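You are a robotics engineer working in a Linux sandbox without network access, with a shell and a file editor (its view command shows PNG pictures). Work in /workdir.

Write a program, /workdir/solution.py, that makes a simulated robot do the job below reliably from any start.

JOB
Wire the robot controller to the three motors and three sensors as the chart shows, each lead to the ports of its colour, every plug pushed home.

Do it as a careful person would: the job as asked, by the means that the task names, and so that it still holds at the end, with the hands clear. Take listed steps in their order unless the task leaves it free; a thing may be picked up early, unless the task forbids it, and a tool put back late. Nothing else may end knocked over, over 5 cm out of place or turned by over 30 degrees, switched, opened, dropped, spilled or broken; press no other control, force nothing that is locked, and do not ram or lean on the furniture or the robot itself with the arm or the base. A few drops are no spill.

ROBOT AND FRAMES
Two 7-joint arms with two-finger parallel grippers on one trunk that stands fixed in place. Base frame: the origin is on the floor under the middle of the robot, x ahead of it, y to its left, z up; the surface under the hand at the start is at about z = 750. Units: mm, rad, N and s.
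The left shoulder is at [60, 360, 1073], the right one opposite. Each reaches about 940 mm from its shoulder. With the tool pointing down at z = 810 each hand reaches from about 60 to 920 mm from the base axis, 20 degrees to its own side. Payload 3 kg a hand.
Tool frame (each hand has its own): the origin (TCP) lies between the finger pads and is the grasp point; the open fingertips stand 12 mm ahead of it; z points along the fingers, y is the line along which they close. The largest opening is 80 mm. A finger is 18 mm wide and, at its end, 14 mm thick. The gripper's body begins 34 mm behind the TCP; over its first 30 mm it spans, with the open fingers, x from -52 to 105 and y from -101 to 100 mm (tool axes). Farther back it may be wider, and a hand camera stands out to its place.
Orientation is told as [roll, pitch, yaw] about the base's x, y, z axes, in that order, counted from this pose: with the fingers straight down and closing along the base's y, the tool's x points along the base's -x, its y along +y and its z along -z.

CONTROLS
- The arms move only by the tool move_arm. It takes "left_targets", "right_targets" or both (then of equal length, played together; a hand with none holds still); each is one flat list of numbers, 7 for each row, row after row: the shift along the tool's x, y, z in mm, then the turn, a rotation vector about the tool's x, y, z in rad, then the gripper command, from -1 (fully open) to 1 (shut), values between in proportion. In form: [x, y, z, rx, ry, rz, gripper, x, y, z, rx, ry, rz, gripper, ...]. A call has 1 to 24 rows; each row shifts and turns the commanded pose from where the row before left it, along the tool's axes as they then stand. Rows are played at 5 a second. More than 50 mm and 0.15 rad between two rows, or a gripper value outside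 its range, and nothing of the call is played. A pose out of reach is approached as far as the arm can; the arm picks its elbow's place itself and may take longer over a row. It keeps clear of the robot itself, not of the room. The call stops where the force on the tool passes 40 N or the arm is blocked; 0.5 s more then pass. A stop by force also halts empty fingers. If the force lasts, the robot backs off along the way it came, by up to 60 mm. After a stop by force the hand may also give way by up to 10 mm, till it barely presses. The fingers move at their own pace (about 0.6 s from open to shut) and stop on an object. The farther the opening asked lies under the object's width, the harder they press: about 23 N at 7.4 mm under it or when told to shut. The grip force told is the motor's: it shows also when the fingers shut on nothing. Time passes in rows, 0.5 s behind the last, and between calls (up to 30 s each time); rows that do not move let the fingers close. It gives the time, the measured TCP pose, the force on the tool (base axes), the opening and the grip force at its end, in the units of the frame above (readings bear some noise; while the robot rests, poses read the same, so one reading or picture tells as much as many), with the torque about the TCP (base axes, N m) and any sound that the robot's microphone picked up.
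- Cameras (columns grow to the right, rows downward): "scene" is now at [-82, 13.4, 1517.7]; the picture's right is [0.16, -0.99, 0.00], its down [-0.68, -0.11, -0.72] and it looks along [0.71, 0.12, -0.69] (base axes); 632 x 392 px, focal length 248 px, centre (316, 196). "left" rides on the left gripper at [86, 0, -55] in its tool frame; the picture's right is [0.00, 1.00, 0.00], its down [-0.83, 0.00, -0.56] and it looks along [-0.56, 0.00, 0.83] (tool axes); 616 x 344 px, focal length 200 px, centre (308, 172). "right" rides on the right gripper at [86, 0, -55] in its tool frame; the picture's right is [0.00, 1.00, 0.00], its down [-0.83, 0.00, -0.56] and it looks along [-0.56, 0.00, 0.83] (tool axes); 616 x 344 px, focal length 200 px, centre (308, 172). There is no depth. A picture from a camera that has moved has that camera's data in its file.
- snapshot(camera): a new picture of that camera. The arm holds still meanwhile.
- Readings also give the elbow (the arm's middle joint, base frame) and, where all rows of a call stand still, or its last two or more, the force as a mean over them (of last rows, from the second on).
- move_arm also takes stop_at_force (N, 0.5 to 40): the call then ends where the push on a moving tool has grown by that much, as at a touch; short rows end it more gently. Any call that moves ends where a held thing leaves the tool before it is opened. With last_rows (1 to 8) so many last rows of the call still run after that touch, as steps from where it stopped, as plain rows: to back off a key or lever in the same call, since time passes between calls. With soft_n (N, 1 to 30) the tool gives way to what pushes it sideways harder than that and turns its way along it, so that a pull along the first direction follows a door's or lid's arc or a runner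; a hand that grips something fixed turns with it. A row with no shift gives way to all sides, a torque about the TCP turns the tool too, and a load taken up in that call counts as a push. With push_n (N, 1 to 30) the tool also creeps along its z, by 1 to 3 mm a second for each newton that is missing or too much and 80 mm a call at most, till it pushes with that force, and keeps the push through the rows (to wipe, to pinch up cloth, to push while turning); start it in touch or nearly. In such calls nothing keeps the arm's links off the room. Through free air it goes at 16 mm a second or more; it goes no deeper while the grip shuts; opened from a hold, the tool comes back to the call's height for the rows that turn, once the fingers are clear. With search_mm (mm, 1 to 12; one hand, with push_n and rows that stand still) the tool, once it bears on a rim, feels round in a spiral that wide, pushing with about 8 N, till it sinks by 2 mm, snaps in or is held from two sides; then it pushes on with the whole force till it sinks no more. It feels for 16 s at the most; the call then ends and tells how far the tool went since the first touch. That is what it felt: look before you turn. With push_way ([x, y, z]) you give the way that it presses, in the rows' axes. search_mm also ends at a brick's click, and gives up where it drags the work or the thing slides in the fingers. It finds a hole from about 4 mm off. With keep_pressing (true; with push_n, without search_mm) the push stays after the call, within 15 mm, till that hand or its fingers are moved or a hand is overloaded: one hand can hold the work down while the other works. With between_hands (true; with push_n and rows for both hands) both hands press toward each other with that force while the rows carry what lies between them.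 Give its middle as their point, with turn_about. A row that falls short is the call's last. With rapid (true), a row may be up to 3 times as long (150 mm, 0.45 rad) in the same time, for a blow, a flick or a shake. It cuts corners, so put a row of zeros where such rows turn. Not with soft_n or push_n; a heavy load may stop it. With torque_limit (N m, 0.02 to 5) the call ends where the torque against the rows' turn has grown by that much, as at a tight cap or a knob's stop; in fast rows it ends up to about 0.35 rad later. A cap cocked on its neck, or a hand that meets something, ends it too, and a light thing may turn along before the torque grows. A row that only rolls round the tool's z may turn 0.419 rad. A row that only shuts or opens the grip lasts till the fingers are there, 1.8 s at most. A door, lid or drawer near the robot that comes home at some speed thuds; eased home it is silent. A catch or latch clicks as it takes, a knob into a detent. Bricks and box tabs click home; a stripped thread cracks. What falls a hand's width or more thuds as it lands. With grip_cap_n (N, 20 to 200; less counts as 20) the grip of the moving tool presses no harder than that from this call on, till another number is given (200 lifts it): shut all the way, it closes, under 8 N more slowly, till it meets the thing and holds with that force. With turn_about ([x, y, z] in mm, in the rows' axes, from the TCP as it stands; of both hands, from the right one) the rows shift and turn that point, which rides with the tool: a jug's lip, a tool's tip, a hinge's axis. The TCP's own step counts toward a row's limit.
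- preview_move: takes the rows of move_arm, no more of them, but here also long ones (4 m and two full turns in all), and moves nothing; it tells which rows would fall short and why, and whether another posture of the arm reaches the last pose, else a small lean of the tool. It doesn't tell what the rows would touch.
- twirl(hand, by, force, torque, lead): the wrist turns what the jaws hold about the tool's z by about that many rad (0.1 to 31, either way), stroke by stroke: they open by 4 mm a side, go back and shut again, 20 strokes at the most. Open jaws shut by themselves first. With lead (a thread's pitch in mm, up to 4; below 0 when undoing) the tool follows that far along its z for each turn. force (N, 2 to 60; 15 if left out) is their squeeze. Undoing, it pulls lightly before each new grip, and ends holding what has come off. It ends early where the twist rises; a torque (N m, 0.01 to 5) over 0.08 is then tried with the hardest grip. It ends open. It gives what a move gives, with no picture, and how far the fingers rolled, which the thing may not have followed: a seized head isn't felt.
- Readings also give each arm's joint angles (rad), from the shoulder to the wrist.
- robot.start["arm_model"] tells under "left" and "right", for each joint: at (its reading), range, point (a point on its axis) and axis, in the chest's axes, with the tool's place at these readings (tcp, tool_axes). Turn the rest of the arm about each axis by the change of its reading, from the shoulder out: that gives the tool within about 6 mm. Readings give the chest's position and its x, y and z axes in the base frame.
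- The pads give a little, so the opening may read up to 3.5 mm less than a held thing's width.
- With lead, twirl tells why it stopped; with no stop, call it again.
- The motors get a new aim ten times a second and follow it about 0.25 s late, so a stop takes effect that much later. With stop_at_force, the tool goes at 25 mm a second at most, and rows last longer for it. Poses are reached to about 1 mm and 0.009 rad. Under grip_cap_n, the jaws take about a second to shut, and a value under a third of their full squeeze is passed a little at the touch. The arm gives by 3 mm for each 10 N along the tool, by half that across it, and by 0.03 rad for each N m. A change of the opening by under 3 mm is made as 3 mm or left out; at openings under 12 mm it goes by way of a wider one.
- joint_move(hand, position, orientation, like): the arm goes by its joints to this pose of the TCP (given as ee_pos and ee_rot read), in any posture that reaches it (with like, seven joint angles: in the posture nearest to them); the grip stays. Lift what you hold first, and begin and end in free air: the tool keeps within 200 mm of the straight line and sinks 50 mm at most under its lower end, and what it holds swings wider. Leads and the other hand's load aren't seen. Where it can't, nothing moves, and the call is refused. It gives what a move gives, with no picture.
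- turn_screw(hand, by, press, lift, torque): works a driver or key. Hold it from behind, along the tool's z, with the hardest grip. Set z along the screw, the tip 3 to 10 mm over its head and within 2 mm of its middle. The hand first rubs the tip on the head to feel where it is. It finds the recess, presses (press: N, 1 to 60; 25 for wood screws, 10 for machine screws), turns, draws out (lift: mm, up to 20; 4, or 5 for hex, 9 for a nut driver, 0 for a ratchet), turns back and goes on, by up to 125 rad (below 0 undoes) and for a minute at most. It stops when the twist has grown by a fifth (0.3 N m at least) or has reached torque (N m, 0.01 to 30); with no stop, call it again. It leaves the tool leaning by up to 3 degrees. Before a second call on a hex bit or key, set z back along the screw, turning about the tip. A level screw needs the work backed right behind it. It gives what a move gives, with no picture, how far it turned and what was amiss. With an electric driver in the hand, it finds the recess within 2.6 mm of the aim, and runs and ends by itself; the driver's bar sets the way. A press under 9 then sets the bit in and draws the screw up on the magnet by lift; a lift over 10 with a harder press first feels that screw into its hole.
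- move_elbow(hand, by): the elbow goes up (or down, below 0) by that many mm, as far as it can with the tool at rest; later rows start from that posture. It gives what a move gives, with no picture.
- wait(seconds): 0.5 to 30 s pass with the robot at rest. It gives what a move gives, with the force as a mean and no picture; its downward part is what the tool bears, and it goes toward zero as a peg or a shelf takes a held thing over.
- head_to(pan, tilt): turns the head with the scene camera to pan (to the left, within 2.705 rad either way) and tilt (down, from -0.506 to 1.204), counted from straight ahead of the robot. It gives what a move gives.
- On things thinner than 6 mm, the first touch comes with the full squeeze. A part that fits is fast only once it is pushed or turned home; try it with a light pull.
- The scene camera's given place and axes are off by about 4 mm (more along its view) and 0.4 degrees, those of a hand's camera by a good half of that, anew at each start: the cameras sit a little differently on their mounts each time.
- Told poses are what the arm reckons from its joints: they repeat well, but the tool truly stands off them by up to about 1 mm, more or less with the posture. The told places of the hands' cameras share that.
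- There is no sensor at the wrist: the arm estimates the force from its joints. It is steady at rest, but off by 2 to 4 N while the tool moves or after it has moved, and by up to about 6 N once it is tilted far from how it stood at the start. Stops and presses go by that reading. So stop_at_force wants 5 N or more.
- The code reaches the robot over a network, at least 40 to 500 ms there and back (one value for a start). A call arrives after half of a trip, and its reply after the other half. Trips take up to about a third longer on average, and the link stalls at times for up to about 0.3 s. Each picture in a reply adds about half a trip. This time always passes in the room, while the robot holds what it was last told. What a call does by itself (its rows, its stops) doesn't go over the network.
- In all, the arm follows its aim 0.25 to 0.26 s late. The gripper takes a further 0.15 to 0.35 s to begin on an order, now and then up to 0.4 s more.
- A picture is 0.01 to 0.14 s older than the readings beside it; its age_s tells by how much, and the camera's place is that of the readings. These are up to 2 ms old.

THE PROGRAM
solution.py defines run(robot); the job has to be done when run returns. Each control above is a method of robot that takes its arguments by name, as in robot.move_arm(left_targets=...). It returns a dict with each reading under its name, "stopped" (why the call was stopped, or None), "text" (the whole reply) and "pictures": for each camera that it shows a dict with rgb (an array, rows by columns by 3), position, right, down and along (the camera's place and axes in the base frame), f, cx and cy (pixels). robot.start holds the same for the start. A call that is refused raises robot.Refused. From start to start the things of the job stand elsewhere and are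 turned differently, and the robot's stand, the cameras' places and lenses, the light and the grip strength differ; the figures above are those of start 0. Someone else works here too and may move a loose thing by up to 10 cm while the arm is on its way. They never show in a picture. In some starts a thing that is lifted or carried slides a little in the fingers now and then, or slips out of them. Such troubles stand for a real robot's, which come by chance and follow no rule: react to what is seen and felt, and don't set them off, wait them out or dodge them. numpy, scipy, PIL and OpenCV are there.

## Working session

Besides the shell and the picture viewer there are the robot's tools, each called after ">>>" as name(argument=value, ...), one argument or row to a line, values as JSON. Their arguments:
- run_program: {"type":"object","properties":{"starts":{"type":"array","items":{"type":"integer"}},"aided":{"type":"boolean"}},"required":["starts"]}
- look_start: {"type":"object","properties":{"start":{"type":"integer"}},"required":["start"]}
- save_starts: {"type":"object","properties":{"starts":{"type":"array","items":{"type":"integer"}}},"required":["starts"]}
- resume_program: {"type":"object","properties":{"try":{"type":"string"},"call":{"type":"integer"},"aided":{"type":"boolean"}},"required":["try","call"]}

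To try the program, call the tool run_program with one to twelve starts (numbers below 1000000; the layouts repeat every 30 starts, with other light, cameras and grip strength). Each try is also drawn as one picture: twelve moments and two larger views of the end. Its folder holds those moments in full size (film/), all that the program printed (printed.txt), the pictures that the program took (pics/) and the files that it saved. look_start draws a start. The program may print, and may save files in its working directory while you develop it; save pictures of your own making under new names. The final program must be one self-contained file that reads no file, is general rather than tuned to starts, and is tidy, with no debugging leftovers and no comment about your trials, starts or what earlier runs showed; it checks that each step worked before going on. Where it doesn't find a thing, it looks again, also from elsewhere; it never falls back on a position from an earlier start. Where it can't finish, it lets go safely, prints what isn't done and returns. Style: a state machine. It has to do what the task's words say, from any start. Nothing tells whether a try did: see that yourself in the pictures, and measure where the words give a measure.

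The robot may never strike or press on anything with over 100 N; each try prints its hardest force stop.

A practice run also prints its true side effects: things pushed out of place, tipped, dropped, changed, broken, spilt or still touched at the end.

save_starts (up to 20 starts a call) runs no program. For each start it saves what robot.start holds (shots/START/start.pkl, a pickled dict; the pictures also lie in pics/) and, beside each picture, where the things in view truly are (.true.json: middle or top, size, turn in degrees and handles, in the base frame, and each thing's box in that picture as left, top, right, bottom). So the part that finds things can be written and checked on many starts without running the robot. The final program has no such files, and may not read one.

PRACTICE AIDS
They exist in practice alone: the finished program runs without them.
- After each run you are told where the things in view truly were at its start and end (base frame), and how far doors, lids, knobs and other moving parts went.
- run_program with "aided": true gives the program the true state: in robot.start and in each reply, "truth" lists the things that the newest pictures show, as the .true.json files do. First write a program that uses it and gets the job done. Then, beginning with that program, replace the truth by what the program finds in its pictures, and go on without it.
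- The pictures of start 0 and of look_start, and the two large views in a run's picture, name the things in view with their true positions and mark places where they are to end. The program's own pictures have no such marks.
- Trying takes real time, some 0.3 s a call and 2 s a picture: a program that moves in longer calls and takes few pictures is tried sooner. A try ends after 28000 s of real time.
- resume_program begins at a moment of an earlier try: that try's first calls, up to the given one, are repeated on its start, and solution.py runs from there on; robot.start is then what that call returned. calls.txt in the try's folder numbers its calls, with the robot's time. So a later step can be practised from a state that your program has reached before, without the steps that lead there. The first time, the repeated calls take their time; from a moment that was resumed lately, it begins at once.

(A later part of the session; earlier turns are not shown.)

```bash
cd /workdir && ls && wc -l src/*.py && cat build.sh && cat src/a_base.py src/b_pic.py
```

```text
__pycache__
ba.py
build.sh
dbg.py
dev.py
geo.py
lg.py
lib0.py
mont.py
old
pics
pv.py
runs
rv.py
shots
solution.py
sq.py
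sq2.py
src
start0
t10.py
t11.py
t12.py
t13.py
t14.py
t15.py
t8.py
t9.py
v
x_survey.py
   86 src/a_base.py
  215 src/b_pic.py
  146 src/c_plug.py
  101 src/d_rig.py
  103 src/d_z_map.py
   76 src/e_arm.py
  218 src/f_plan.py
  324 src/g_job.py
 1269 total
#!/bin/bash
# build.sh [dev|final] [extra files]
cd /workdir
if [ "$1" = final ]; then cat src/*.py > solution.py; else shift; cat src/*.py dbg.py "$@" > solution.py; fi
python -m py_compile solution.py && wc -l solution.py
"""Wire a robot controller to three motors and three sensors.

Lengths are mm, angles rad, poses 4 x 4 matrices in the base frame. The frame of a plug
has x toward its nose and y across its wide side; that of a port has x into it and z up.
"""
from collections import namedtuple
from dataclasses import dataclass
from enum import Enum, auto
from functools import cache
from itertools import product

import cv2
import numpy as np
from scipy.ndimage import gaussian_filter1d, uniform_filter1d
from scipy.spatial.transform import Rotation

COLOURS = ("red", "yellow", "blue")
BENCH_Z = 750.0
PORT_Z = BENCH_Z + 45.4


# ---------------------------------------------------------------- geometry

def frame(position=(0, 0, 0), turn=None):
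    pose = np.eye(4)
    pose[:3, 3] = position
    if turn is not None:
        pose[:3, :3] = turn
    return pose


def euler(roll=0.0, pitch=0.0, yaw=0.0):
    return Rotation.from_euler("xyz", [roll, pitch, yaw]).as_matrix()


def twist(step):
    """The pose made of a shift (first three) and a rotation vector (last three)."""
    return frame(step[:3], Rotation.from_rotvec(step[3:]).as_matrix())


def untwist(pose):
    return np.r_[pose[:3, 3], Rotation.from_matrix(pose[:3, :3]).as_rotvec()]


def invert(pose):
    return frame(-pose[:3, :3].T @ pose[:3, 3], pose[:3, :3].T)


def apply(pose, points):
    return np.asarray(points, float) @ pose[:3, :3].T + pose[:3, 3]


def shifted(pose, shift):
    """The pose moved along the base axes."""
    return frame(shift) @ pose


def distance(pose, other):
    return np.linalg.norm((pose - other)[:3, 3])


def angles(pose):
    """Roll, pitch and yaw."""
    return Rotation.from_matrix(pose[:3, :3]).as_euler("xyz")


def direction(yaw):
    return np.stack([np.cos(yaw), np.sin(yaw), np.zeros_like(yaw)], axis=-1)


def ramp(value, low, high):
    return np.clip((value - low) / (high - low), 0.0, 1.0)


def box(xs, ys, zs):
    return np.array(list(product(xs, ys, zs)), float)


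FINGERS_DOWN = np.diag([-1.0, 1.0, -1.0])


def hand_pose(position, yaw=0.0, lean=0.0):
    """A tool pose whose fingers lean forward from straight down."""
    return frame(position, euler(0, -lean, yaw) @ FINGERS_DOWN)


# ---------------------------------------------------------------- pictures

MOUNT = frame([85.6, 0, -54.8], np.array([[0, 1, 0], [-0.8275, 0, -0.5615], [-0.5615, 0, 0.8275]]).T)
BENCH_RGB = np.array([0.6, 1.0, 0.85])


def likeness(rgb, tint):
    """From 0 to 1: how much balanced pixels look like that tint (a colour, bench, lead, metal or black)."""
    r, g, b = rgb[..., 0], rgb[..., 1], rgb[..., 2]
    top = np.maximum(np.maximum(r, g), b)
    scale = top + 0.1
    if tint == "red":
        return ramp((r - np.maximum(g, b)) / scale, 0.12, 0.4)
    if tint == "yellow":
        return ramp(np.minimum(g - b, 2.5 * (r - 0.8 * g)) / scale, 0.2, 0.45) * ramp(g / scale, 0.45, 0.6)
    if tint == "blue":
        return ramp(np.minimum(b - g, 2.5 * (g - r)) / scale, 0.08, 0.3)
    if tint == "bench":
        return ramp(np.minimum(g - r, 4 * (g - 0.9 * b)) / scale, 0.12, 0.25) * ramp((g - b) / scale, 0.35, 0.25)
    if tint == "lead":
        return np.max([likeness(rgb, colour) for colour in COLOURS], axis=0)
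    if tint == "metal":
        return 1 - np.maximum(likeness(rgb, "lead"), likeness(rgb, "bench"))
    spread = (top - np.minimum(np.minimum(r, g), b)) / scale
    return ramp(top, 0.85, 0.55) * ramp(spread, 0.36, 0.22)


def finger_parts(opening):
    """Convex pieces of the two fingers, in the tool frame."""
    parts = []
    for side in (-1, 1):
        def span(near, far):
            return side * (opening / 2 + near), side * (opening / 2 + far)
        waist, knee = box((-9, 9), span(10, 16), [-7]), box((-10.5, 10.5), span(14, 28), [-24])
        parts += [box((-9, 9), span(0, 15), (-7, 12)), np.vstack([waist, knee]),
                  np.vstack([knee, box((-11, 11), span(13, 28), [-40])])]
    return parts


class Picture:
    """A picture of a hand's camera, its colours balanced on the bench top."""

    def __init__(self, shot, mount, opening):
        told = frame(shot["position"], np.array([shot["right"], shot["down"], shot["along"]], float).T)
        self.tool = told @ invert(MOUNT)
        self.opening = opening
        self.focal = shot["f"]
        self.centre = np.array([shot["cx"], shot["cy"]]) - 0.5
        rgb = np.asarray(shot["rgb"], np.float32)[..., :3]
        r, g, b = rgb[..., 0], rgb[..., 1], rgb[..., 2]
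        green = (g > 1.25 * r) & (g > 0.98 * b) & (g > 30)
        bench = np.median(rgb[green], axis=0) if green.sum() > 500 else 125 * BENCH_RGB
        self.rgb = rgb * (BENCH_RGB / bench).astype(np.float32)
        self.maps = {}
        self.set_mount(mount)

    def set_mount(self, mount):
        self.pose = self.tool @ mount
        self.view = invert(self.pose)
        self.place = self.pose[:3, 3]
        hidden = np.zeros(self.rgb.shape[:2], np.uint8)
        for part in finger_parts(self.opening) + [box((-2, 19), (-100, 100), [-42, -50])]:
            corners = self.project(apply(self.tool, part))
            cv2.fillConvexPoly(hidden, cv2.convexHull(np.round(corners).astype(np.int32)), 1)
        self.hidden = cv2.dilate(hidden, np.ones((5, 5), np.uint8))

    def project(self, points):
        local = apply(self.view, points)
        return self.centre + self.focal * local[..., :2] / np.maximum(local[..., 2:], 1.0)

    @staticmethod
    def read(image, pixels):
        flat = np.asarray(pixels, np.float32).reshape(-1, 2)
        grid = np.pad(flat, ((0, -len(flat) % 256), (0, 0))).reshape(-1, 256, 2)
        values = cv2.remap(image, grid, None, cv2.INTER_LINEAR, borderMode=cv2.BORDER_REPLICATE)
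        return values.reshape((-1,) + image.shape[2:])[:len(flat)].reshape(pixels.shape[:-1] + image.shape[2:])

    def tint(self, name):
        if name not in self.maps:
            self.maps[name] = likeness(self.rgb, name).astype(np.float32)
        return self.maps[name]

    def shows(self, points):
        """Which points lie in the picture and are not behind the hand."""
        pixels = self.project(points)
        size = np.array(self.rgb.shape[1::-1])
        inside = np.all((pixels > 2) & (pixels < size - 3), axis=-1)
        local = apply(invert(self.tool), points)
        between = (np.abs(local[..., 1]) < self.opening / 2 + 1.5) & (local[..., 2] > -15) & (local[..., 0] > -60)
        return inside & (between | (self.read(self.hidden, pixels) == 0))

    def amount(self, name, points):
        return self.read(self.tint(name), self.project(points))


# ---------------------------------------------------------------- fitting shapes to edges

Part = namedtuple("Part", "points tint")
Fit = namedtuple("Fit", "pose support")
STEP_PX = 0.5
CONTRAST = {"red": (1, -1, 0), "yellow": (0, 1, -1), "blue": (-1, 0, 1)}


def hull_of(picture, points):
    """Indices and pixels of the outline's corners, and the outward normal of each side."""
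    pixels = picture.project(points)
    order = cv2.convexHull(pixels.astype(np.float32), returnPoints=False).ravel()
    corners = pixels[order]
    sides = np.roll(corners, -1, axis=0) - corners
    lengths = np.maximum(np.linalg.norm(sides, axis=1), 1e-9)
    return order, corners, np.c_[sides[:, 1], -sides[:, 0]] / lengths[:, None], lengths


def depth_inside(hull, pixels):
    _, corners, normals, _ = hull
    return -np.max(np.einsum("nkc,kc->nk", pixels[:, None] - corners, normals), axis=1)


def outline(shape, pose, picture):
    """For each tinted part: visible points of its outline (shape frame) and their normals."""
    hulls = [hull_of(picture, apply(pose, part.points)) for part in shape]
    eye = apply(invert(pose), picture.place)
    gaps = [max(part.points[:, 0].min() - eye[0], eye[0] - part.points[:, 0].max()) for part in shape]
    for part, (order, _, normals, lengths), gap in zip(shape, hulls, gaps):
        if part.tint is None:
            continue
        ends = np.r_[0, np.cumsum(lengths)]
        along = np.linspace(0, ends[-1], int(np.clip(ends[-1] / 1.5, 12, 90)), endpoint=False)
        side = np.searchsorted(ends, along, "right") - 1
        share = ((along - ends[side]) / lengths[side])[:, None]
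        points = part.points[order[side]] * (1 - share) + part.points[np.roll(order, -1)[side]] * share
        world = apply(pose, points)
        keep = picture.shows(world)
        for hull, other_gap in zip(hulls, gaps):
            if other_gap < gap:
                keep &= depth_inside(hull, picture.project(world)) < -0.7
        if keep.any():
            yield points[keep], normals[side][keep], part.tint


def find_edges(picture, pixels, normals, tint, reach):
    """How far along each normal the tint ends (px), and how clearly."""
    offsets = np.arange(-reach - 3, reach + 3.01, STEP_PX)
    profile = picture.read(picture.rgb, pixels[:, None] + offsets[:, None] * normals[:, None])
    change = gaussian_filter1d(profile, 1.3, axis=1, order=1)
    slope = np.maximum(-change @ CONTRAST[tint], 0) if tint in CONTRAST else np.linalg.norm(change, axis=2)
    inside = uniform_filter1d(likeness(profile, tint), 3, axis=1)
    drop = np.roll(inside, 4, axis=1) - np.roll(inside, -4, axis=1)
    peak = (slope >= np.roll(slope, 1, axis=1)) & (slope > np.roll(slope, -1, axis=1)) & (np.abs(offsets) <= reach)
    score = peak * np.maximum(drop, 0) * np.sqrt(slope / slope.max(axis=1, keepdims=True).clip(1e-6))
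    best = np.argmax(score * (1 - 0.4 * (offsets / (reach + 3)) ** 2), axis=1)
    rows = np.arange(len(pixels))
    before, at, after = (slope[rows, (best + k) % len(offsets)] for k in (-1, 0, 1))
    fine = 0.5 * (before - after) / np.minimum(before - 2 * at + after, -1e-9)
    return offsets[best] + STEP_PX * np.clip(fine, -1, 1), ramp(score[rows, best], 0.15, 0.5)


def fit(shape, start, pictures, spread, reaches=(5, 4, 3, 2, 2), trace=outline, prior=None):
    """Refine a shape's pose on the edges in the pictures.

    spread: how far the pose may lie off the prior, along and about the shape's own axes.
    The support of the result is the share of its outline that lies on an edge.
    """
    pose, support = start, 0.0
    back = invert(start if prior is None else prior)
    stiffness = np.diag(1 / np.square(spread, dtype=float))
    for reach in reaches:
        slopes, misses, weights = [], [], []
        for picture in pictures:
            for points, normals, tint in trace(shape, pose, picture):
                world = apply(pose, points)
                miss, weight = find_edges(picture, picture.project(world), normals, tint, reach)
                local = apply(picture.view, world)
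                pull = np.c_[normals, -np.sum(normals * local[:, :2], axis=1) / local[:, 2]]
                pull = (pull * picture.focal / local[:, 2:]) @ (picture.view @ pose)[:3, :3]
                slopes.append(np.c_[pull, np.cross(points, pull)])
                misses.append(miss)
                weights.append(weight)
        if not slopes:
            return Fit(pose, 0.0)
        slope, miss, weight = np.vstack(slopes), np.concatenate(misses), np.concatenate(weights)
        step, off = np.zeros(6), untwist(back @ pose)
        for width in np.linspace(reach, reach / 4, 5):
            trust = weight / (1 + ((miss - slope @ step) / width) ** 2) ** 2
            step = np.linalg.solve(slope.T @ (slope * trust[:, None]) + stiffness,
                                   slope.T @ (trust * miss) - stiffness @ off)
        pose = pose @ twist(step)
        support = float(np.mean(weight * (np.abs(miss - slope @ step) < 1.0)))
    return Fit(pose, support)


# ---------------------------------------------------------------- the hand cameras' true mounts

PAD_EDGES = np.array([[[-9.68, 0.52, -4.64], [-9.81, 7.41, -4.75]], [[-8.5, 7.95, -5.78], [8.5, 7.97, -5.79]],
                      [[8.94, 9.41, -6.49], [8.73, 9.38, 11.0]], [[8.34, 8.83, 10.23], [7.67, 1.51, 10.58]]])


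def pad_outline(_, pose, picture):
    """The straight edges of the black finger pads, in the tool frame."""
    for side, (first, last) in product((-1, 1), PAD_EDGES):
        points = (np.linspace(first, last, 14)[2:-2] + [0, picture.opening / 2, 0]) * [1, side, 1]
        pixels = picture.project(apply(pose, points))
        along = (pixels[-1] - pixels[0]) / np.linalg.norm(pixels[-1] - pixels[0])
        yield points, np.tile(side * np.array([-along[1], along[0]]), (len(points), 1)), "black"


def find_mount(picture):
    """The camera's pose on the hand, from where the finger pads show."""
    tries = [fit(None, picture.tool @ frame(MOUNT[:3, :3] @ [right, down, 0]), [picture],
                 [3, 3, 3, 0.004, 0.004, 0.004], (8, 6, 4, 3, 2, 2), pad_outline, picture.tool)
             for right, down in product((-3, 0, 3), repeat=2)]
    best = max(tries, key=lambda result: result.support)
    return Fit(invert(best.pose) @ picture.pose, best.support)
```

```bash
cd /workdir && cat src/c_plug.py src/d_rig.py src/d_z_map.py
```

```text
# ---------------------------------------------------------------- plugs

KINDS = ("motor", "sensor")
PLUG_Z = BENCH_Z + 7.5
NOSE = 25.5
WIDTH = {"motor": 18.0, "sensor": 15.0}
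BODY = {"motor": (-12.5, 15.5), "sensor": (-13.0, 5.2)}
Plug = namedtuple("Plug", "kind colour pose score")


def turned(*sections):
    """Points of a round part, from (place along the axis, radius) pairs."""
    around = np.linspace(0, 2 * np.pi, 20, endpoint=False)
    return np.array([[x, radius * np.cos(a), radius * np.sin(a)] for x, radius in sections for a in around])


def squared(*sections):
    """Points of a square part, from (place along the axis, width, height, chamfer) sections."""
    return np.vstack([box([x], (cut_y - wide / 2, wide / 2 - cut_y), (cut_z - high / 2, high / 2 - cut_z))
                      for x, wide, high, chamfer in sections for cut_y, cut_z in ((0, chamfer), (chamfer, 0))])


def plug_shape(kind, colour):
    """Cable end, black boot, coloured body and nose."""
    back, front = BODY[kind]
    tail = [Part(turned((back - 26, 2.5), (back - 12, 2.5)), None), Part(turned((back - 12, 3), (back, 4.7)), "black")]
    if kind == "motor":
        body = squared((back, 14.6, 11.6, 0.6), (back + 1.7, 18, 15, 1.6), (front - 0.8, 18, 15, 1.6), (front, 16.4, 13.4, 1.1))
        return tail + [Part(body, colour), Part(squared((front, 11.5, 7.5, 0.5), (NOSE, 11.5, 7.5, 0.5)), "black")]
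    return tail + [Part(turned((back, 5.7), (back + 2.1, 7.5), (front, 7.5)), colour),
                   Part(turned((front, 7.5), (15.2, 7.5)), "metal"), Part(turned((15.2, 4.5), (NOSE, 4.5)), "metal")]


def rough_score(picture, kind, colour, poses):
    """How well lying plugs at these poses agree with the picture, judged on a few points."""
    def mean(tint, points):
        return picture.amount(tint, points @ poses[:, :3, :3].transpose(0, 2, 1) + poses[:, None, :3, 3]).mean(axis=1)

    back, front = BODY[kind]
    side = WIDTH[kind] / 2
    body = mean(colour, box(np.linspace(back + 2, front - 2, 5), (3 - side, 0, side - 3), [3]))
    beside = mean(colour, box(np.linspace(back, front, 4), (-side - 4, side + 4), [0]))
    boot = mean("black", box((-21, -18, -15.5), [0], [1]))
    cable = mean(colour, box((-28, -32, -36), [0], [0]))
    ahead = box((front + 5, front + 8), (-3, 0, 3), [3])
    nose = mean("black" if kind == "motor" else "metal", ahead) - mean(colour, ahead)
    return 3 * body - beside + boot + cable + 0.7 * nose


def fill(picture, shape, pose, colour):
    """The share of the parts' visible area that has their tint; None when little of the body shows."""
    hulls = [hull_of(picture, apply(pose, part.points)) for part in shape]
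    shares = []
    for part, hull in zip(shape, hulls):
        low, high = part.points.min(axis=0), part.points.max(axis=0)
        points = apply(pose, box(*(np.linspace(a, b, 7)[1:-1] for a, b in zip(low, high))))
        pixels = picture.project(points)
        keep = picture.shows(points) & (depth_inside(hull, pixels) > 0.7)
        if part.tint in COLOURS and keep.mean() < 0.4:
            return None
        for other in hulls:
            if other is not hull:
                keep &= depth_inside(other, pixels) < 0
        if part.tint and keep.sum() >= 6:
            covered = sum(picture.amount(c, points[keep]) for c in COLOURS if c != colour)
            found = np.minimum(picture.amount(part.tint, points[keep]) + 0.6 * covered, 1).mean()
            shares += [found] * (3 if part.tint in COLOURS else 1)
    return float(np.mean(shares)) if shares else None


def fit_plug(kind, colour, start, pictures, spread, reaches=(4, 3, 2, 2)):
    shape = plug_shape(kind, colour)
    pose, support = fit(shape, start, pictures, spread, reaches)
    fills = [share for share in (fill(picture, shape, pose, colour) for picture in pictures) if share is not None]
    return Plug(kind, colour, pose, support * np.mean(fills) if fills else 0.0)


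def thick_spots(picture, colour, window):
    """Places at plug height where the colour is too broad for a cable."""
    (near, far), (right, left) = window
    grid = np.stack(np.meshgrid(np.arange(near, far, 2.0), np.arange(right, left, 2.0), [PLUG_Z], indexing="ij"), -1)[:, :, 0]
    away = np.linalg.norm(grid - picture.place, axis=-1)
    seen = picture.shows(grid) & (away < 3.2 * (picture.place[2] - PLUG_Z))
    broad = cv2.GaussianBlur(picture.amount(colour, grid) * seen, None, 2.2)
    peaks = (broad > 0.7) & (broad >= cv2.dilate(broad, np.ones((7, 7), np.uint8)))
    return grid[peaks]


def distinct(plugs, least):
    """The plugs of at least that score, and of those at one place only the best."""
    kept = []
    for plug in sorted(plugs, key=lambda plug: -plug.score):
        if plug.score > least and all(distance(plug.pose, other.pose) > 13 for other in kept):
            kept.append(plug)
    return kept


def find_plugs(picture, window, colours=COLOURS):
    """The plugs that lie on the bench within the window (x range, y range)."""
    turns = np.array([frame(turn=euler(yaw=yaw)) for yaw in np.linspace(0, 2 * np.pi, 30, endpoint=False)])
    offsets = box((-6, -3, 0, 3, 6), (-6, -3, 0, 3, 6), [0])
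    found = []
    for colour in colours:
        for spot in thick_spots(picture, colour, window):
            poses = np.repeat(turns, len(offsets), axis=0)
            poses[:, :3, 3] = spot + np.tile(offsets, (len(turns), 1))
            for kind in KINDS:
                scores = rough_score(picture, kind, colour, poses)
                if scores.max() > 3.4:
                    found.append(fit_plug(kind, colour, poses[scores.argmax()], [picture], [4, 4, 1.5, 0.1, 0.05, 0.2]))
    return distinct(found, 0.2)


def nearest_views(pictures, pose, count=3):
    """The pictures that show a plug at this pose from nearest by."""
    axis = apply(pose, box((-20, -10, 0, 10), [0], [0]))
    showing = [picture for picture in pictures if picture.shows(axis).all()]
    return sorted(showing, key=lambda picture: np.linalg.norm(picture.place - pose[:3, 3]))[:count]


def settle_plug(plug, eye, pictures):
    """Fit a plug that was seen from one place to several pictures: it may lie higher, or on its side."""
    views = nearest_views(pictures, plug.pose)
    ray = (eye - plug.pose[:3, 3]) / (eye[2] - plug.pose[2, 3])
    poses = np.array([shifted(plug.pose, ray * rise) for rise in range(0, 42, 3)])
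    scores = sum((rough_score(view, plug.kind, plug.colour, poses) for view in views), -0.02 * np.arange(len(poses)))
    tries = []
    for roll in (0, 0.5, -0.5, np.pi / 2) if plug.kind == "motor" else (0,):
        start = poses[scores.argmax()] @ frame(turn=euler(roll))
        tries.append(fit_plug(plug.kind, plug.colour, start, views, [4, 4, 3, 0.15, 0.15, 0.15]))
        if tries[0].score > 0.62:
            break
    return max(tries, key=lambda result: result.score + 0.04 * (result is tries[0]))


def gather_plugs(pictures, window):
    """The loose plugs found in any of the pictures."""
    found = [(plug, picture.place) for picture in pictures for plug in find_plugs(picture, window)]
    plugs, tried = [], []
    for plug, eye in sorted(found, key=lambda pair: -pair[0].score):
        if not any(other[:2] == plug[:2] and distance(other.pose, plug.pose) < 8 for other in tried):
            tried.append(plug)
            plugs.append(settle_plug(plug, eye, pictures))
    return distinct(plugs, 0.25)


# ---------------------------------------------------------------- the controller, motors and sensors

LABEL_RISE = 23.2
HOME = 16.0
HOLE = {"motor": box([0], (-6.5, 6.5), (-4.5, 4.5)), "sensor": turned((0, 5.0))}


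@dataclass(eq=False)
class Port:
    kind: str
    colour: str
    pose: np.ndarray
    on_controller: bool
    filled: bool = False
    home: bool = False
    presses: int = 0

    def seat(self, short=0.0):
        """The pose of a plug that is that far short of home."""
        return self.pose @ frame([-HOME - short, 0, 0])

    def __str__(self):
        return f"{self.colour} {self.kind} lead at the {'controller' if self.on_controller else self.kind}"


def label_shape(colour):
    return [Part(box([0], (-11, 11), (LABEL_RISE - 7.5, LABEL_RISE + 7.5)), colour)]


def label_spots(pictures, colour):
    """Places of ports whose label would explain a patch of this colour in the pictures."""
    xs, ys = np.arange(560.0, 960.0, 4.0), np.arange(-700.0, 700.0, 2.0)
    heights = PORT_Z + LABEL_RISE + np.array([-11.5, -4.5, 0, 4.5, 11.5])
    grid = np.stack(np.meshgrid(xs, ys, heights, indexing="ij"), -1)
    total, views = 0.0, 0.0
    for picture in pictures:
        amount = picture.amount(colour, grid)
        band, border = amount[..., 1:4].mean(axis=-1), amount[..., [0, 4]].mean(axis=-1)
        inside = np.mean([np.roll(band, k, axis=1) for k in (-4, -3, 3, 4)], axis=0)
        beside = np.mean([np.roll(band, k, axis=1) for k in (-8, 8)], axis=0)
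        offset = grid[:, :, 2] - picture.place
        seen = picture.shows(grid[:, :, 2]) & (np.abs(offset[..., 1]) < 1.1 * offset[..., 0])
        seen = uniform_filter1d(seen.astype(float), 13, axis=1) > 0.99
        total = total + seen * (inside - beside - uniform_filter1d(border, 9, axis=1))
        views = views + seen
    response = cv2.GaussianBlur((total / (views + 0.3)).astype(np.float32), None, 1.0)
    peaks = (response > 0.25) & (response >= cv2.dilate(response, np.ones((15, 15), np.uint8)))
    return [(response[i, j], np.array([xs[i], ys[j], PORT_Z])) for i, j in zip(*np.nonzero(peaks))]


def squareness(pictures, pose):
    """How much darker the corners of a square hole at this port are than its surroundings."""
    shares = []
    for picture in pictures:
        def light(points):
            return picture.read(picture.rgb, picture.project(apply(pose, points))).mean()

        if picture.shows(apply(pose, box([0], (-9, 9), (-7, 7)))).all():
            shares.append((light(box([0], (-3, 3), (-5.5, 5.5))) - light(box([0], (-5.3, 5.3), (-2, 2))))
                          / light(box([0], (-9, 9), (-7, 7))))
    return np.mean(shares) if shares else 0.0


def find_ports(pictures):
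    """The twelve ports from left to right, or None unless all are found."""
    spots = {colour: label_spots(pictures, colour) for colour in COLOURS}

    def along_line(x, slope):
        near = {colour: [spot for spot in spots[colour] if abs(spot[1][0] - x - slope * spot[1][1]) < 14] for colour in COLOURS}
        return [(colour, *spot) for colour in COLOURS for spot in sorted(near[colour], key=lambda s: -s[0])[:4]]

    row = max((along_line(x, slope) for x in np.arange(560, 960, 5) for slope in np.linspace(-0.2, 0.2, 11)),
              key=lambda labels: sum(response for _, response, _ in labels))
    if len(row) < 12:
        return None
    row.sort(key=lambda label: -label[2][1])
    colours, places = [label[0] for label in row], np.array([label[2] for label in row])
    if any(set(colours[first:first + 3]) != set(COLOURS) for first in (0, 3, 6, 9)):
        return None
    for spread in ([5, 3, 0.5], [0.3, 2, 0.5]):
        slope, x = np.polyfit(places[:, 1], places[:, 0], 1)
        starts = [frame([x + slope * y, y, PORT_Z], euler(yaw=-np.arctan(slope))) for y in places[:, 1]]
        poses = [fit(label_shape(colour), start, pictures, spread + [1e-4] * 3, (4, 3, 2)).pose
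                 for colour, start in zip(colours, starts)]
        places = np.array([pose[:3, 3] for pose in poses])
    square = np.array([squareness(pictures, pose) for pose in poses])
    kinds = KINDS if square[:6].sum() > square[6:].sum() else KINDS[::-1]
    return [Port(kinds[index // 6], colour, pose, 3 <= index < 9) for index, (colour, pose) in enumerate(zip(colours, poses))]


def plug_in_port(port, pictures):
    """How far short of home a plug sits in the port, judged against the port's label; None if it is empty."""
    views = nearest_views(pictures, port.seat())
    plug = max((fit_plug(port.kind, port.colour, port.seat(short), views, [3, 2, 1, 0.01, 0.05, 0.05]) for short in (0, 6)),
               key=lambda plug: plug.score)
    if plug.score < 0.2:
        return None
    label = fit(label_shape(port.colour), port.pose, views, [2, 2, 1, 1e-4, 1e-4, 1e-4], (4, 3, 2))
    return -HOME - apply(invert(label.pose), plug.pose[:3, 3])[0]


# ---------------------------------------------------------------- the bench as last seen

CELL = 2.0
LEVELS = BENCH_Z + np.arange(2.5, 52, 3.0)
TRACE_STEP = 6.0


def paint(image, pixels, value):
    """Fill the convex outline of the pixels."""
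    cv2.fillConvexPoly(image, cv2.convexHull(np.round(pixels * 8).astype(np.int32)), value, shift=3)


def cable_tints(picture, plugs, panel):
    """A picture's cable colours, and for each pixel the height below which it can't tell of a cable."""
    red, yellow, blue = map(picture.tint, COLOURS)
    tints = cv2.dilate(np.dstack([red * (yellow < 0.2), yellow, blue]), np.ones((2, 2), np.uint8))
    shade = np.zeros(picture.hidden.shape, np.float32)
    things = [([panel], "blue", np.inf)]
    for plug in plugs:
        parts = [apply(plug.pose, part.points) for part in plug_shape(plug.kind, plug.colour)[1:]]
        things.append((parts, plug.colour, plug.pose[2, 3] + 4))
    for parts, colour, height in things:
        mask = np.zeros_like(picture.hidden)
        for points in parts:
            paint(mask, picture.project(points), 1)
        mask = cv2.dilate(mask, np.ones((5, 5), np.uint8)) > 0
        tints[mask, COLOURS.index(colour)] = 0
        shade[mask] = np.minimum(height, LEVELS[-1] + 1)
    return tints, shade


class Scene:
    """The loose plugs and, carved out of several pictures, a map from above of each colour's cables."""

    def __init__(self, pictures, ports):
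        face = np.mean([port.pose[0, 3] for port in ports])
        ys = [picture.place[1] for picture in pictures]
        window = (face - 400, face - 8), (min(ys) - 170, max(ys) + 170)
        self.corner = np.array(window)[:, 0]
        self.loose = [plug for plug in gather_plugs(pictures, window)
                      if all(distance(plug.pose, port.seat(3)) > 13 for port in ports)]
        self.plugs = self.loose + [Plug(port.kind, port.colour, port.seat(), 1.0) for port in ports if port.filled]
        panel = np.vstack([apply(port.pose, box([0], (-28, 28), (-42, 42))) for port in ports if port.on_controller])
        self.cables = self.carve(pictures, window, panel)

    def carve(self, pictures, window, panel):
        """For each colour and cell: the height at which a cable runs there; 0 where there is none."""
        xs, ys = (np.arange(low, high, CELL) for low, high in window)
        points = np.stack(np.meshgrid(xs, ys, LEVELS, indexing="ij"), -1).reshape(-1, 3)
        views, votes = np.zeros(len(points)), np.zeros((len(points), len(COLOURS)))
        for picture in sorted(pictures, key=lambda picture: picture.place[0]):
            tints, shade = cable_tints(picture, self.plugs, panel)
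            pixels = picture.project(points)
            tinted = picture.read(tints, pixels + 0.5) > 0.35
            telling = picture.shows(points) & (points[:, 2] > picture.read(shade, pixels))
            keep = ~telling | tinted.any(axis=1)
            points, views, votes = points[keep], (views + telling)[keep], (votes + tinted * telling[:, None])[keep]
        cables = {}
        for colour, count in zip(COLOURS, votes.T):
            cable = points[(count >= 2) & (count > 0.5 * views)]
            cells = tuple(np.round(self.cells(cable)).astype(int).T)
            heights, number = np.zeros((2, len(xs), len(ys)), np.float32)
            np.add.at(heights, cells, cable[:, 2] - BENCH_Z)
            np.add.at(number, cells, 1)
            cables[colour] = heights / np.maximum(number, 1)
        return cables

    def cells(self, points):
        return (points[..., :2] - self.corner) / CELL

    def read(self, layer, points):
        return Picture.read(layer, self.cells(points)[..., ::-1])

    def trace(self, plug):
        """Points along a plug's cable, from its boot on, for as far as it can be followed."""
        own = cv2.GaussianBlur(np.sign(self.cables[plug.colour]), None, 1.2)
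        crossing = 0.4 * cv2.GaussianBlur(np.sign(sum(self.cables.values())), None, 1.2)
        ground = np.maximum(np.minimum(own, 0.8), crossing)
        paths = apply(plug.pose, [[[BODY[plug.kind][0] - 12, 0, 0]]])
        yaws, scores, bends = np.array([angles(plug.pose)[2] + np.pi]), np.zeros(1), np.linspace(-0.36, 0.36, 7)
        for _ in range(32):
            yaws = (yaws[:, None] + bends).ravel()
            paths = np.repeat(paths, len(bends), axis=0)
            paths = np.concatenate([paths, paths[:, -1:] + TRACE_STEP * direction(yaws)[:, None]], axis=1)
            scores = (scores[:, None] - 2 * bends ** 2).ravel() + self.read(ground, paths[:, -1])
            best = np.argsort(-scores)[:150]
            paths, yaws, scores = paths[best], yaws[best], scores[best]
        return paths[0, :np.argmax(np.cumsum(self.read(own, paths[0]) - 0.15)) + 1]

    def obstacles(self, plug, path):
        """A map of the heights of all but this plug and the stretch of its cable along the path."""
        layer = self.cables[plug.colour].copy()
        line = np.vstack([apply(plug.pose, [NOSE, 0, 0]), path])
        cv2.polylines(layer, [np.round(self.cells(line)[:, ::-1]).astype(np.int32)], False, 0, 7)
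        paint(layer, self.cells(apply(plug.pose, box((-26, 30), (-13, 13), [0])))[:, ::-1], 0)
        layer = np.max([layer] + [self.cables[colour] for colour in COLOURS if colour != plug.colour], axis=0)
        for other in self.plugs:
            if other is not plug:
                for part in plug_shape(other.kind, other.colour)[1:]:
                    paint(layer, self.cells(apply(other.pose, part.points))[:, ::-1], other.pose[2, 3] + 5 - BENCH_Z)
        return layer
```

```bash
cd /workdir && cat src/e_arm.py src/f_plan.py
```

```text
# ---------------------------------------------------------------- arms

SHOULDER = np.array([60.0, 360.0, 1073.0])
SHUT, WIDE = 0.0, 80.0


class Arm:
    """One arm with its gripper and camera."""

    def __init__(self, robot, side):
        self.robot, self.side = robot, side
        self.sign = 1 if side == "left" else -1
        self.mount = MOUNT
        self.parked = False
        self.pops = 0
        self.read(robot.start)
        self.asked = WIDE

    def read(self, reply):
        self.pose = frame(reply[f"{self.side}_ee_pos"], euler(*reply[f"{self.side}_ee_rot"]) @ FINGERS_DOWN)
        self.force = np.array(reply[f"{self.side}_contact_force"], float)
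        self.opening = reply[f"{self.side}_width"]
        self.stopped = reply["stopped"]
        self.heard = " ".join(line for line in reply["text"].splitlines() if line.startswith("heard"))
        self.pops += self.heard.count("pop")

    def take_pops(self):
        """How many plugs were heard to pop out of their ports since this was last asked."""
        pops, self.pops = self.pops, 0
        return pops

    def margin(self, pose):
        """How far the wrist would stay within the arm's reach."""
        reach = pose[:3, 3] - 207 * pose[:3, 2] - SHOULDER * [1, self.sign, 1]
        along = reach @ pose[:3, 2]
        return 719 - np.hypot(along, np.sqrt(reach @ reach - along ** 2) - 88)

    def play(self, rows, **options):
        for first in range(0, len(rows), 24):
            targets = [float(value) for row in rows[first:first + 24] for value in (*row, 1 - self.asked / 40)]
            self.read(self.robot.move_arm(**{f"{self.side}_targets": targets}, **options))
            if self.stopped:
                return False
        return True

    def move(self, *poses, opening=None, step=45.0, touch=None):
        """Go straight through the poses; True if nothing stopped the hand. touch: the force that stops it."""
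        self.asked = self.asked if opening is None else opening
        self.parked = False
        rows, here = [], self.pose
        for pose in poses:
            shift, turn = (pose - here)[:3, 3], untwist(invert(here) @ pose)[3:]
            count = int(max(1, np.ceil(np.linalg.norm(shift) / step), np.ceil(np.linalg.norm(turn) / 0.12)))
            for done in range(count):
                axes = here[:3, :3] @ Rotation.from_rotvec(turn * done / count).as_matrix()
                rows.append(np.r_[shift @ axes, turn] / count)
            here = pose
        return self.play(rows, **({} if touch is None else {"stop_at_force": touch}))

    def grip(self, opening):
        self.asked = opening
        self.play([np.zeros(6)] * 2)

    def above(self, height):
        """The present pose, raised to that height if it is lower."""
        return shifted(self.pose, [0, 0, max(0.0, height - self.pose[2, 3])])

    def look(self):
        return Picture(self.robot.snapshot(camera=self.side)["pictures"][self.side], self.mount, self.opening)

    def park(self):
        if not self.parked:
            self.move(self.above(BENCH_Z + 170), hand_pose([450, 480 * self.sign, BENCH_Z + 280]))
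            self.parked = True


# ---------------------------------------------------------------- ways to take a plug

RIG_HEIGHT = 100.0
CABLE_LENGTH = 430.0
FLOOR = BENCH_Z + 1.2
OVER_CABLES = BENCH_Z + 5.6
TRACK_STEP = 3.0
FLAT = np.radians(3)
MOST_YAW = 2.1
HAND_HULL = np.vstack([box(np.linspace(-20, 20, 9), np.linspace(-100, 100, 41), [-34]),
                       box((-52, -40, -28), (-15, 0, 15), [-47])])

# The fingers land at way[0], slide on to way[-1], shut, and draw the plug back by retreat.
# Then the hand lays it down at goal or, where there is no goal, takes it to the port.
Plan = namedtuple("Plan", "cost plug port arm opening way retreat goal")


def resting(plug):
    """The pose in which the jaws will hold a plug: unrolled, and flat if it lies on the bench."""
    (x, y, z), (_, pitch, yaw) = plug.pose[:3, 3], angles(plug.pose)
    if z < PLUG_Z + 2.5:
        z, pitch = PLUG_Z, 0.0
    return frame([x, y, z], euler(0, pitch, yaw))


def grasp_pose(point, floor, yaw, lean):
    """The hand over a point, its fingertips at the height of floor."""
    return hand_pose([point[0], point[1], floor + 9 * np.sin(lean) + 12 * np.cos(lean)], yaw, lean)


def rig_clearance(pose, opening, ports, with_plugs=True):
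    """The least gap between the hand and the rig with the plugs that are in it."""
    to_rig = invert(ports[0].pose)
    points = apply(to_rig @ pose, np.vstack([HAND_HULL] + finger_parts(opening)))
    span = apply(to_rig, ports[-1].pose[:3, 3])[1]
    gap = np.max([-points[:, 0], points[:, 1] - 40, span - 40 - points[:, 1],
                  points[:, 2] + PORT_Z - BENCH_Z - RIG_HEIGHT], axis=0).min()
    for port in ports:
        if port.filled and with_plugs and distance(port.pose, pose) < 170:
            offset = points - apply(to_rig, port.pose[:3, 3])
            for length, radius in ((29, 10), (45, 4)):
                nearest = np.clip(offset[:, :1], -length, 0) * [1, 0, 0]
                gap = min(gap, np.linalg.norm(offset - nearest, axis=1).min() - radius)
    return gap


class Planner:
    """The ways to get one loose plug nearer to its port.

    The track is a line from ahead of the nose through the plug and on along its cable. The fingers
    land astride it where there is room and slide along it, which pushes other leads out of the way.
    """

    def __init__(self, scene, plug, port, ports, arms, earlier):
        self.scene, self.plug, self.port, self.ports, self.arms = scene, plug, port, ports, arms
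        self.earlier = [plan for plan in earlier if plan.port is port]
        self.mate = next(other for other in ports if other is not port and (other.kind, other.colour) == plug[:2])
        self.pose = resting(plug)
        self.place, self.yaw, self.width = self.pose[:3, 3], angles(self.pose)[2], WIDTH[plug.kind]
        self.path = scene.trace(plug)
        self.heights = scene.obstacles(plug, self.path)
        line = np.vstack([apply(self.pose, [[60, 0, 0], [0, 0, 0]]), self.path])
        lengths = np.r_[0, np.cumsum(np.linalg.norm(np.diff(line, axis=0), axis=1))] - 60
        self.backs = np.arange(-45, max(lengths[-1] - 9, 25), TRACK_STEP)
        ahead, self.track, behind = (np.transpose([np.interp(self.backs + k, lengths, axis) for axis in line.T]) for k in (-12, 0, 12))
        self.yaws = np.unwrap(np.arctan2(*(ahead - behind).T[1::-1]))
        self.crowd = cache(lambda opening, floor: self.crowding(self.track, self.yaws, opening, floor))

    def crowding(self, points, yaws, opening, floor, margin=0.0):
        """How much is in the way of the fingers at these points: about 1 for a cable across one finger."""
        layer = (self.heights > 0) * ramp(self.heights + BENCH_Z - floor, -1.5, 1.5).astype(np.float32)
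        side = opening / 2 + 15 + margin
        ahead, aside, _ = box(np.arange(-9 - margin, 12.1 + margin, 1.5), np.linspace(-side, side, int(side / 0.75)), [0]).T[..., None]
        spots = points[:, None] + ahead * direction(yaws)[..., None, :] + aside * direction(yaws + np.pi / 2)[..., None, :]
        return self.scene.read(layer, spots) @ np.where(np.abs(aside[:, 0]) < opening / 2, 2.0, 1.0) / 45

    def repeats(self, points, end):
        """How often the fingers have landed (end 0) or shut (end -1) at these points before."""
        return sum(np.linalg.norm((points - plan.way[end][:3, 3])[..., :2], axis=-1) < 10 for plan in self.earlier)

    def strain(self, arm, *poses):
        """How ill the arm is suited to these poses."""
        margin = min(arm.margin(pose) for pose in poses)
        across = max(-arm.sign * pose[1, 3] for pose in poses)
        tries = sum(plan.arm is arm for plan in self.earlier)
        return np.inf if margin < 6 else 0.3 * ramp(margin, 40, 6) + 0.4 * ramp(across, 0, 300) + 0.05 * min(tries, 4)

    def clear(self, opening, *poses):
        return all(rig_clearance(pose, opening, self.ports) > 3 for pose in poses)

    def approach(self, index, floor, yaw, lean):
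        """The best (cost, opening, way, retreat) for fingers that are to shut at that index of the track, or None."""
        grip = grasp_pose(self.track[index], floor, yaw, lean)
        swept = np.cumsum(self.crowd(self.width + 8, FLOOR))
        slide = 0.2 + 0.01 * np.abs(swept - swept[index]) + 0.003 * np.abs(self.backs - self.backs[index]) + 0.2 * (self.backs < 0)
        thickness = np.where((self.backs > -37) & (self.backs < 24), self.width, 11)
        options = []
        for opening in (16, self.width + 5, self.width + 8, self.width + 12):
            costs = 2 * self.crowd(opening, FLOOR) + slide
            costs[index] = 2 * self.crowd(opening, floor)[index]
            costs += 0.14 * ramp(opening - thickness, 12, 5) + 0.4 * self.repeats(self.track, 0)
            options += [(costs[start], start, opening) for start in np.flatnonzero(opening >= thickness + 5)]
        half_turns = np.pi * np.round((yaw - self.yaws[index]) / np.pi)
        above = self.scene.read(self.heights, self.track[:, None] + np.outer((-6, 0, 6), direction(self.yaw + np.pi / 2))).max(axis=1) > 7
        for (cost, start, opening), tilt in product(sorted(options)[:80], (FLAT, lean)):
            stops = range(start, index, 4 if start < index else -4)
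            way = [grasp_pose(self.track[k], FLOOR, self.yaws[k] + half_turns, tilt) for k in stops] + [grip]
            if self.clear(max(opening, self.width + 8) if stops else opening, *way[-2:], way[0]):
                riding = self.backs[above & (self.backs > -NOSE - 6) & (self.backs < self.backs[start] + 10)]
                retreat = np.clip(riding.max() + NOSE + 12, 20, 70) if riding.size else 0.0
                cost += 0.004 * retreat + 0.3 * (tilt > FLAT) + 0.25 * self.repeats(self.track[index], -1)
                return cost, opening, way, retreat * -direction(self.yaw)
        return None

    def direct(self):
        """Plans that take the plug by its body to the port."""
        if abs(self.yaw) > MOST_YAW or self.plug.kind == "motor" and abs(np.sin(angles(self.plug.pose)[0])) > 0.65:
            return
        for index, high in product(np.flatnonzero((self.backs >= 3) & (self.backs <= 9)), range(1 + (self.plug.kind == "motor"))):
            floor = max(self.track[index, 2] - 6.3, OVER_CABLES if high else FLOOR)
            options = []
            for lean in np.radians([13, 18, 22, 25]):
                grip = grasp_pose(self.track[index], floor, self.yaw, lean)
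                pushed = self.port.seat() @ invert(self.pose) @ grip
                if self.clear(self.width + 5, grip) and rig_clearance(pushed, self.width, self.ports, False) > 3:
                    options += [(self.strain(arm, grip, shifted(pushed, [6, 0, 0])) + abs(lean - 0.31), lean, arm) for arm in self.arms]
            cost, lean, arm = min(options, key=lambda option: option[0], default=(np.inf, None, None))
            found = cost < np.inf and self.approach(index, floor, self.yaw, lean)
            if found:
                yield Plan(cost + found[0] + 0.02 * (self.backs[index] - 3) + 0.3 * high, self.plug, self.port, arm, *found[1:], None)

    def places(self, yaw):
        """Shifts of the plug over the bench, and how badly it would lie after each, with that heading."""
        shifts = np.vstack([far * direction(np.linspace(0, 2 * np.pi, 24, endpoint=False)) for far in range(30, 151, 15)])
        costs = sum(self.crowding(self.place + shifts, yaw, self.width + 12, FLOOR, margin) / 3 for margin in (0, 6, 14))
        out = -apply(invert(self.port.pose), self.place + shifts)[:, 0]
        costs += 3 * ramp(out, 85 + 50 * abs(np.sin(yaw)), 50) + 3 * ramp(out, 220, 300) + 0.002 * np.linalg.norm(shifts, axis=1)
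        grip = grasp_pose(self.place, FLOOR, yaw, 0.38)
        pushed = grasp_pose(self.port.seat(-3)[:3, 3], PORT_Z - 6.3, 0.0, 0.38)
        able = [arm for arm in self.arms if arm.margin(pushed) > 6] or self.arms
        costs += [ramp(max(arm.margin(shifted(grip, shift)) for arm in able), 30, -90) * 4 for shift in shifts]
        if self.mate.filled:
            span = np.linalg.norm(self.place + shifts - self.mate.seat()[:3, 3], axis=1)
            costs += 5 * ramp(span, CABLE_LENGTH - 110, CABLE_LENGTH - 40)
        return shifts, costs

    def moves(self):
        """Plans that take the plug, or its cable as near to it as may be, and lay it down in a better place."""
        turn = np.clip(np.clip(self.yaw, -0.9, 0.9) - self.yaw, -1.2, 1.2)
        shifts, costs = self.places(self.yaw + turn)
        for index in np.flatnonzero((self.backs == 6) | (self.backs >= 24) & (self.backs % 12 == 0)):
            point, slack = self.track[index], max(self.backs[index] - 24, 0)
            chord = (self.place - point) / np.linalg.norm(self.place - point)
            sway = np.linalg.norm(shifts + np.maximum(-shifts @ chord, 0)[:, None] * chord, axis=1)
            total = costs + sway * slack / 6000 + 0.008 * slack
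            shift = shifts[total.argmin()]
            motion = frame(self.place + shift, euler(yaw=turn * (slack < 30))) @ frame(-self.place)
            floor = max(point[2] - 6.3, FLOOR) if slack < 30 else BENCH_Z + 0.3
            options = []
            for lean, skew in product((FLAT, 0.3), (0, -0.4, 0.4)):
                yaw = (self.yaws[index] + np.pi / 2) % np.pi - np.pi / 2 + skew
                grip = grasp_pose(point, floor, yaw, lean)
                if self.clear(self.width + 5, grip, motion @ grip):
                    options += [(self.strain(arm, grip, motion @ grip) + abs(skew) + lean * slack / 30, yaw, lean, arm) for arm in self.arms]
            cost, yaw, lean, arm = min(options, key=lambda option: option[0], default=(np.inf, None, None, None))
            found = cost < np.inf and self.approach(index, floor, yaw, lean)
            if found:
                yield Plan(1.5 + total.min() + cost + found[0], self.plug, self.port, arm, *found[1:], motion @ found[2][-1])

    def best(self):
        """The cheapest plan, or None."""
        plans = list(self.direct())
        if all(plan.cost > 1.5 for plan in plans):
            plans += self.moves()
        return min(plans, key=lambda plan: plan.cost, default=None)


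# ---------------------------------------------------------------- the order of the plugs

def leg(end, other, seated):
    """Roughly where a lead runs from one end to its bend, given where its other end is."""
    half = (other - end) / 2
    out = np.array([-abs(half[1]), half[0] * np.sign(half[1])])
    bend = half + out * np.sqrt(max((CABLE_LENGTH / 2) ** 2 / (half @ half + 1) - 1, 0))
    share = np.linspace(0.1, 1, 20)
    return end + bend * np.c_[share, share ** (1.8 if seated else 1)]


def pushed_place(second, first):
    """Where a plug is left when the other end of its stiff lead has been taken to its port."""
    ahead, aside, _ = apply(invert(first.pose), first.port.seat()[:3, 3])
    return second.place + 0.7 * max(ahead - abs(aside), 0) * (first is not second) * direction(second.yaw)


def troubles_ahead(planners):
    """For each plug: how many will lie under a cable or at the rig's foot, if it goes first and the rest in the best order."""
    every = np.arange(len(planners))
    mates = [next((j for j in every if planners[j].port is planner.mate), i) for i, planner in enumerate(planners)]
    places = np.array([[planner.place, pushed_place(planner, planners[mate])] for planner, mate in zip(planners, mates)])[..., :2]
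    cover = np.zeros((len(every), 2, 2, len(every), 2))
    for i, (planner, mate) in enumerate(zip(planners, mates)):
        seat, mate_seat = planner.port.seat()[:2, 3], planner.mate.seat()[:2, 3]
        legs = ((planner.path[:, :2], leg(places[i, 1], mate_seat, False)),
                (leg(seat, places[mate, 1], True), leg(seat, mate_seat, True)))
        for done, mate_done in product((0, 1), repeat=2):
            gaps = np.linalg.norm(places[:, :, None] - legs[done][mate_done], axis=-1).min(axis=-1)
            cover[i, done, mate_done] = ramp(gaps, 45, 18)
        cover[i, :, :, i] = 1.5 * ramp(seat[0] - places[i, :, 0], 45, 10)

    @cache
    def troubles(done):
        second = np.array(done)[mates]
        now = cover[every, done, second][:, every, second].sum(axis=0)
        return {i: now[i] + min(troubles(done[:i] + (1,) + done[i + 1:]).values(), default=0.0) for i in every if not done[i]}

    return list(troubles((0,) * len(every)).values()) if planners else []
```

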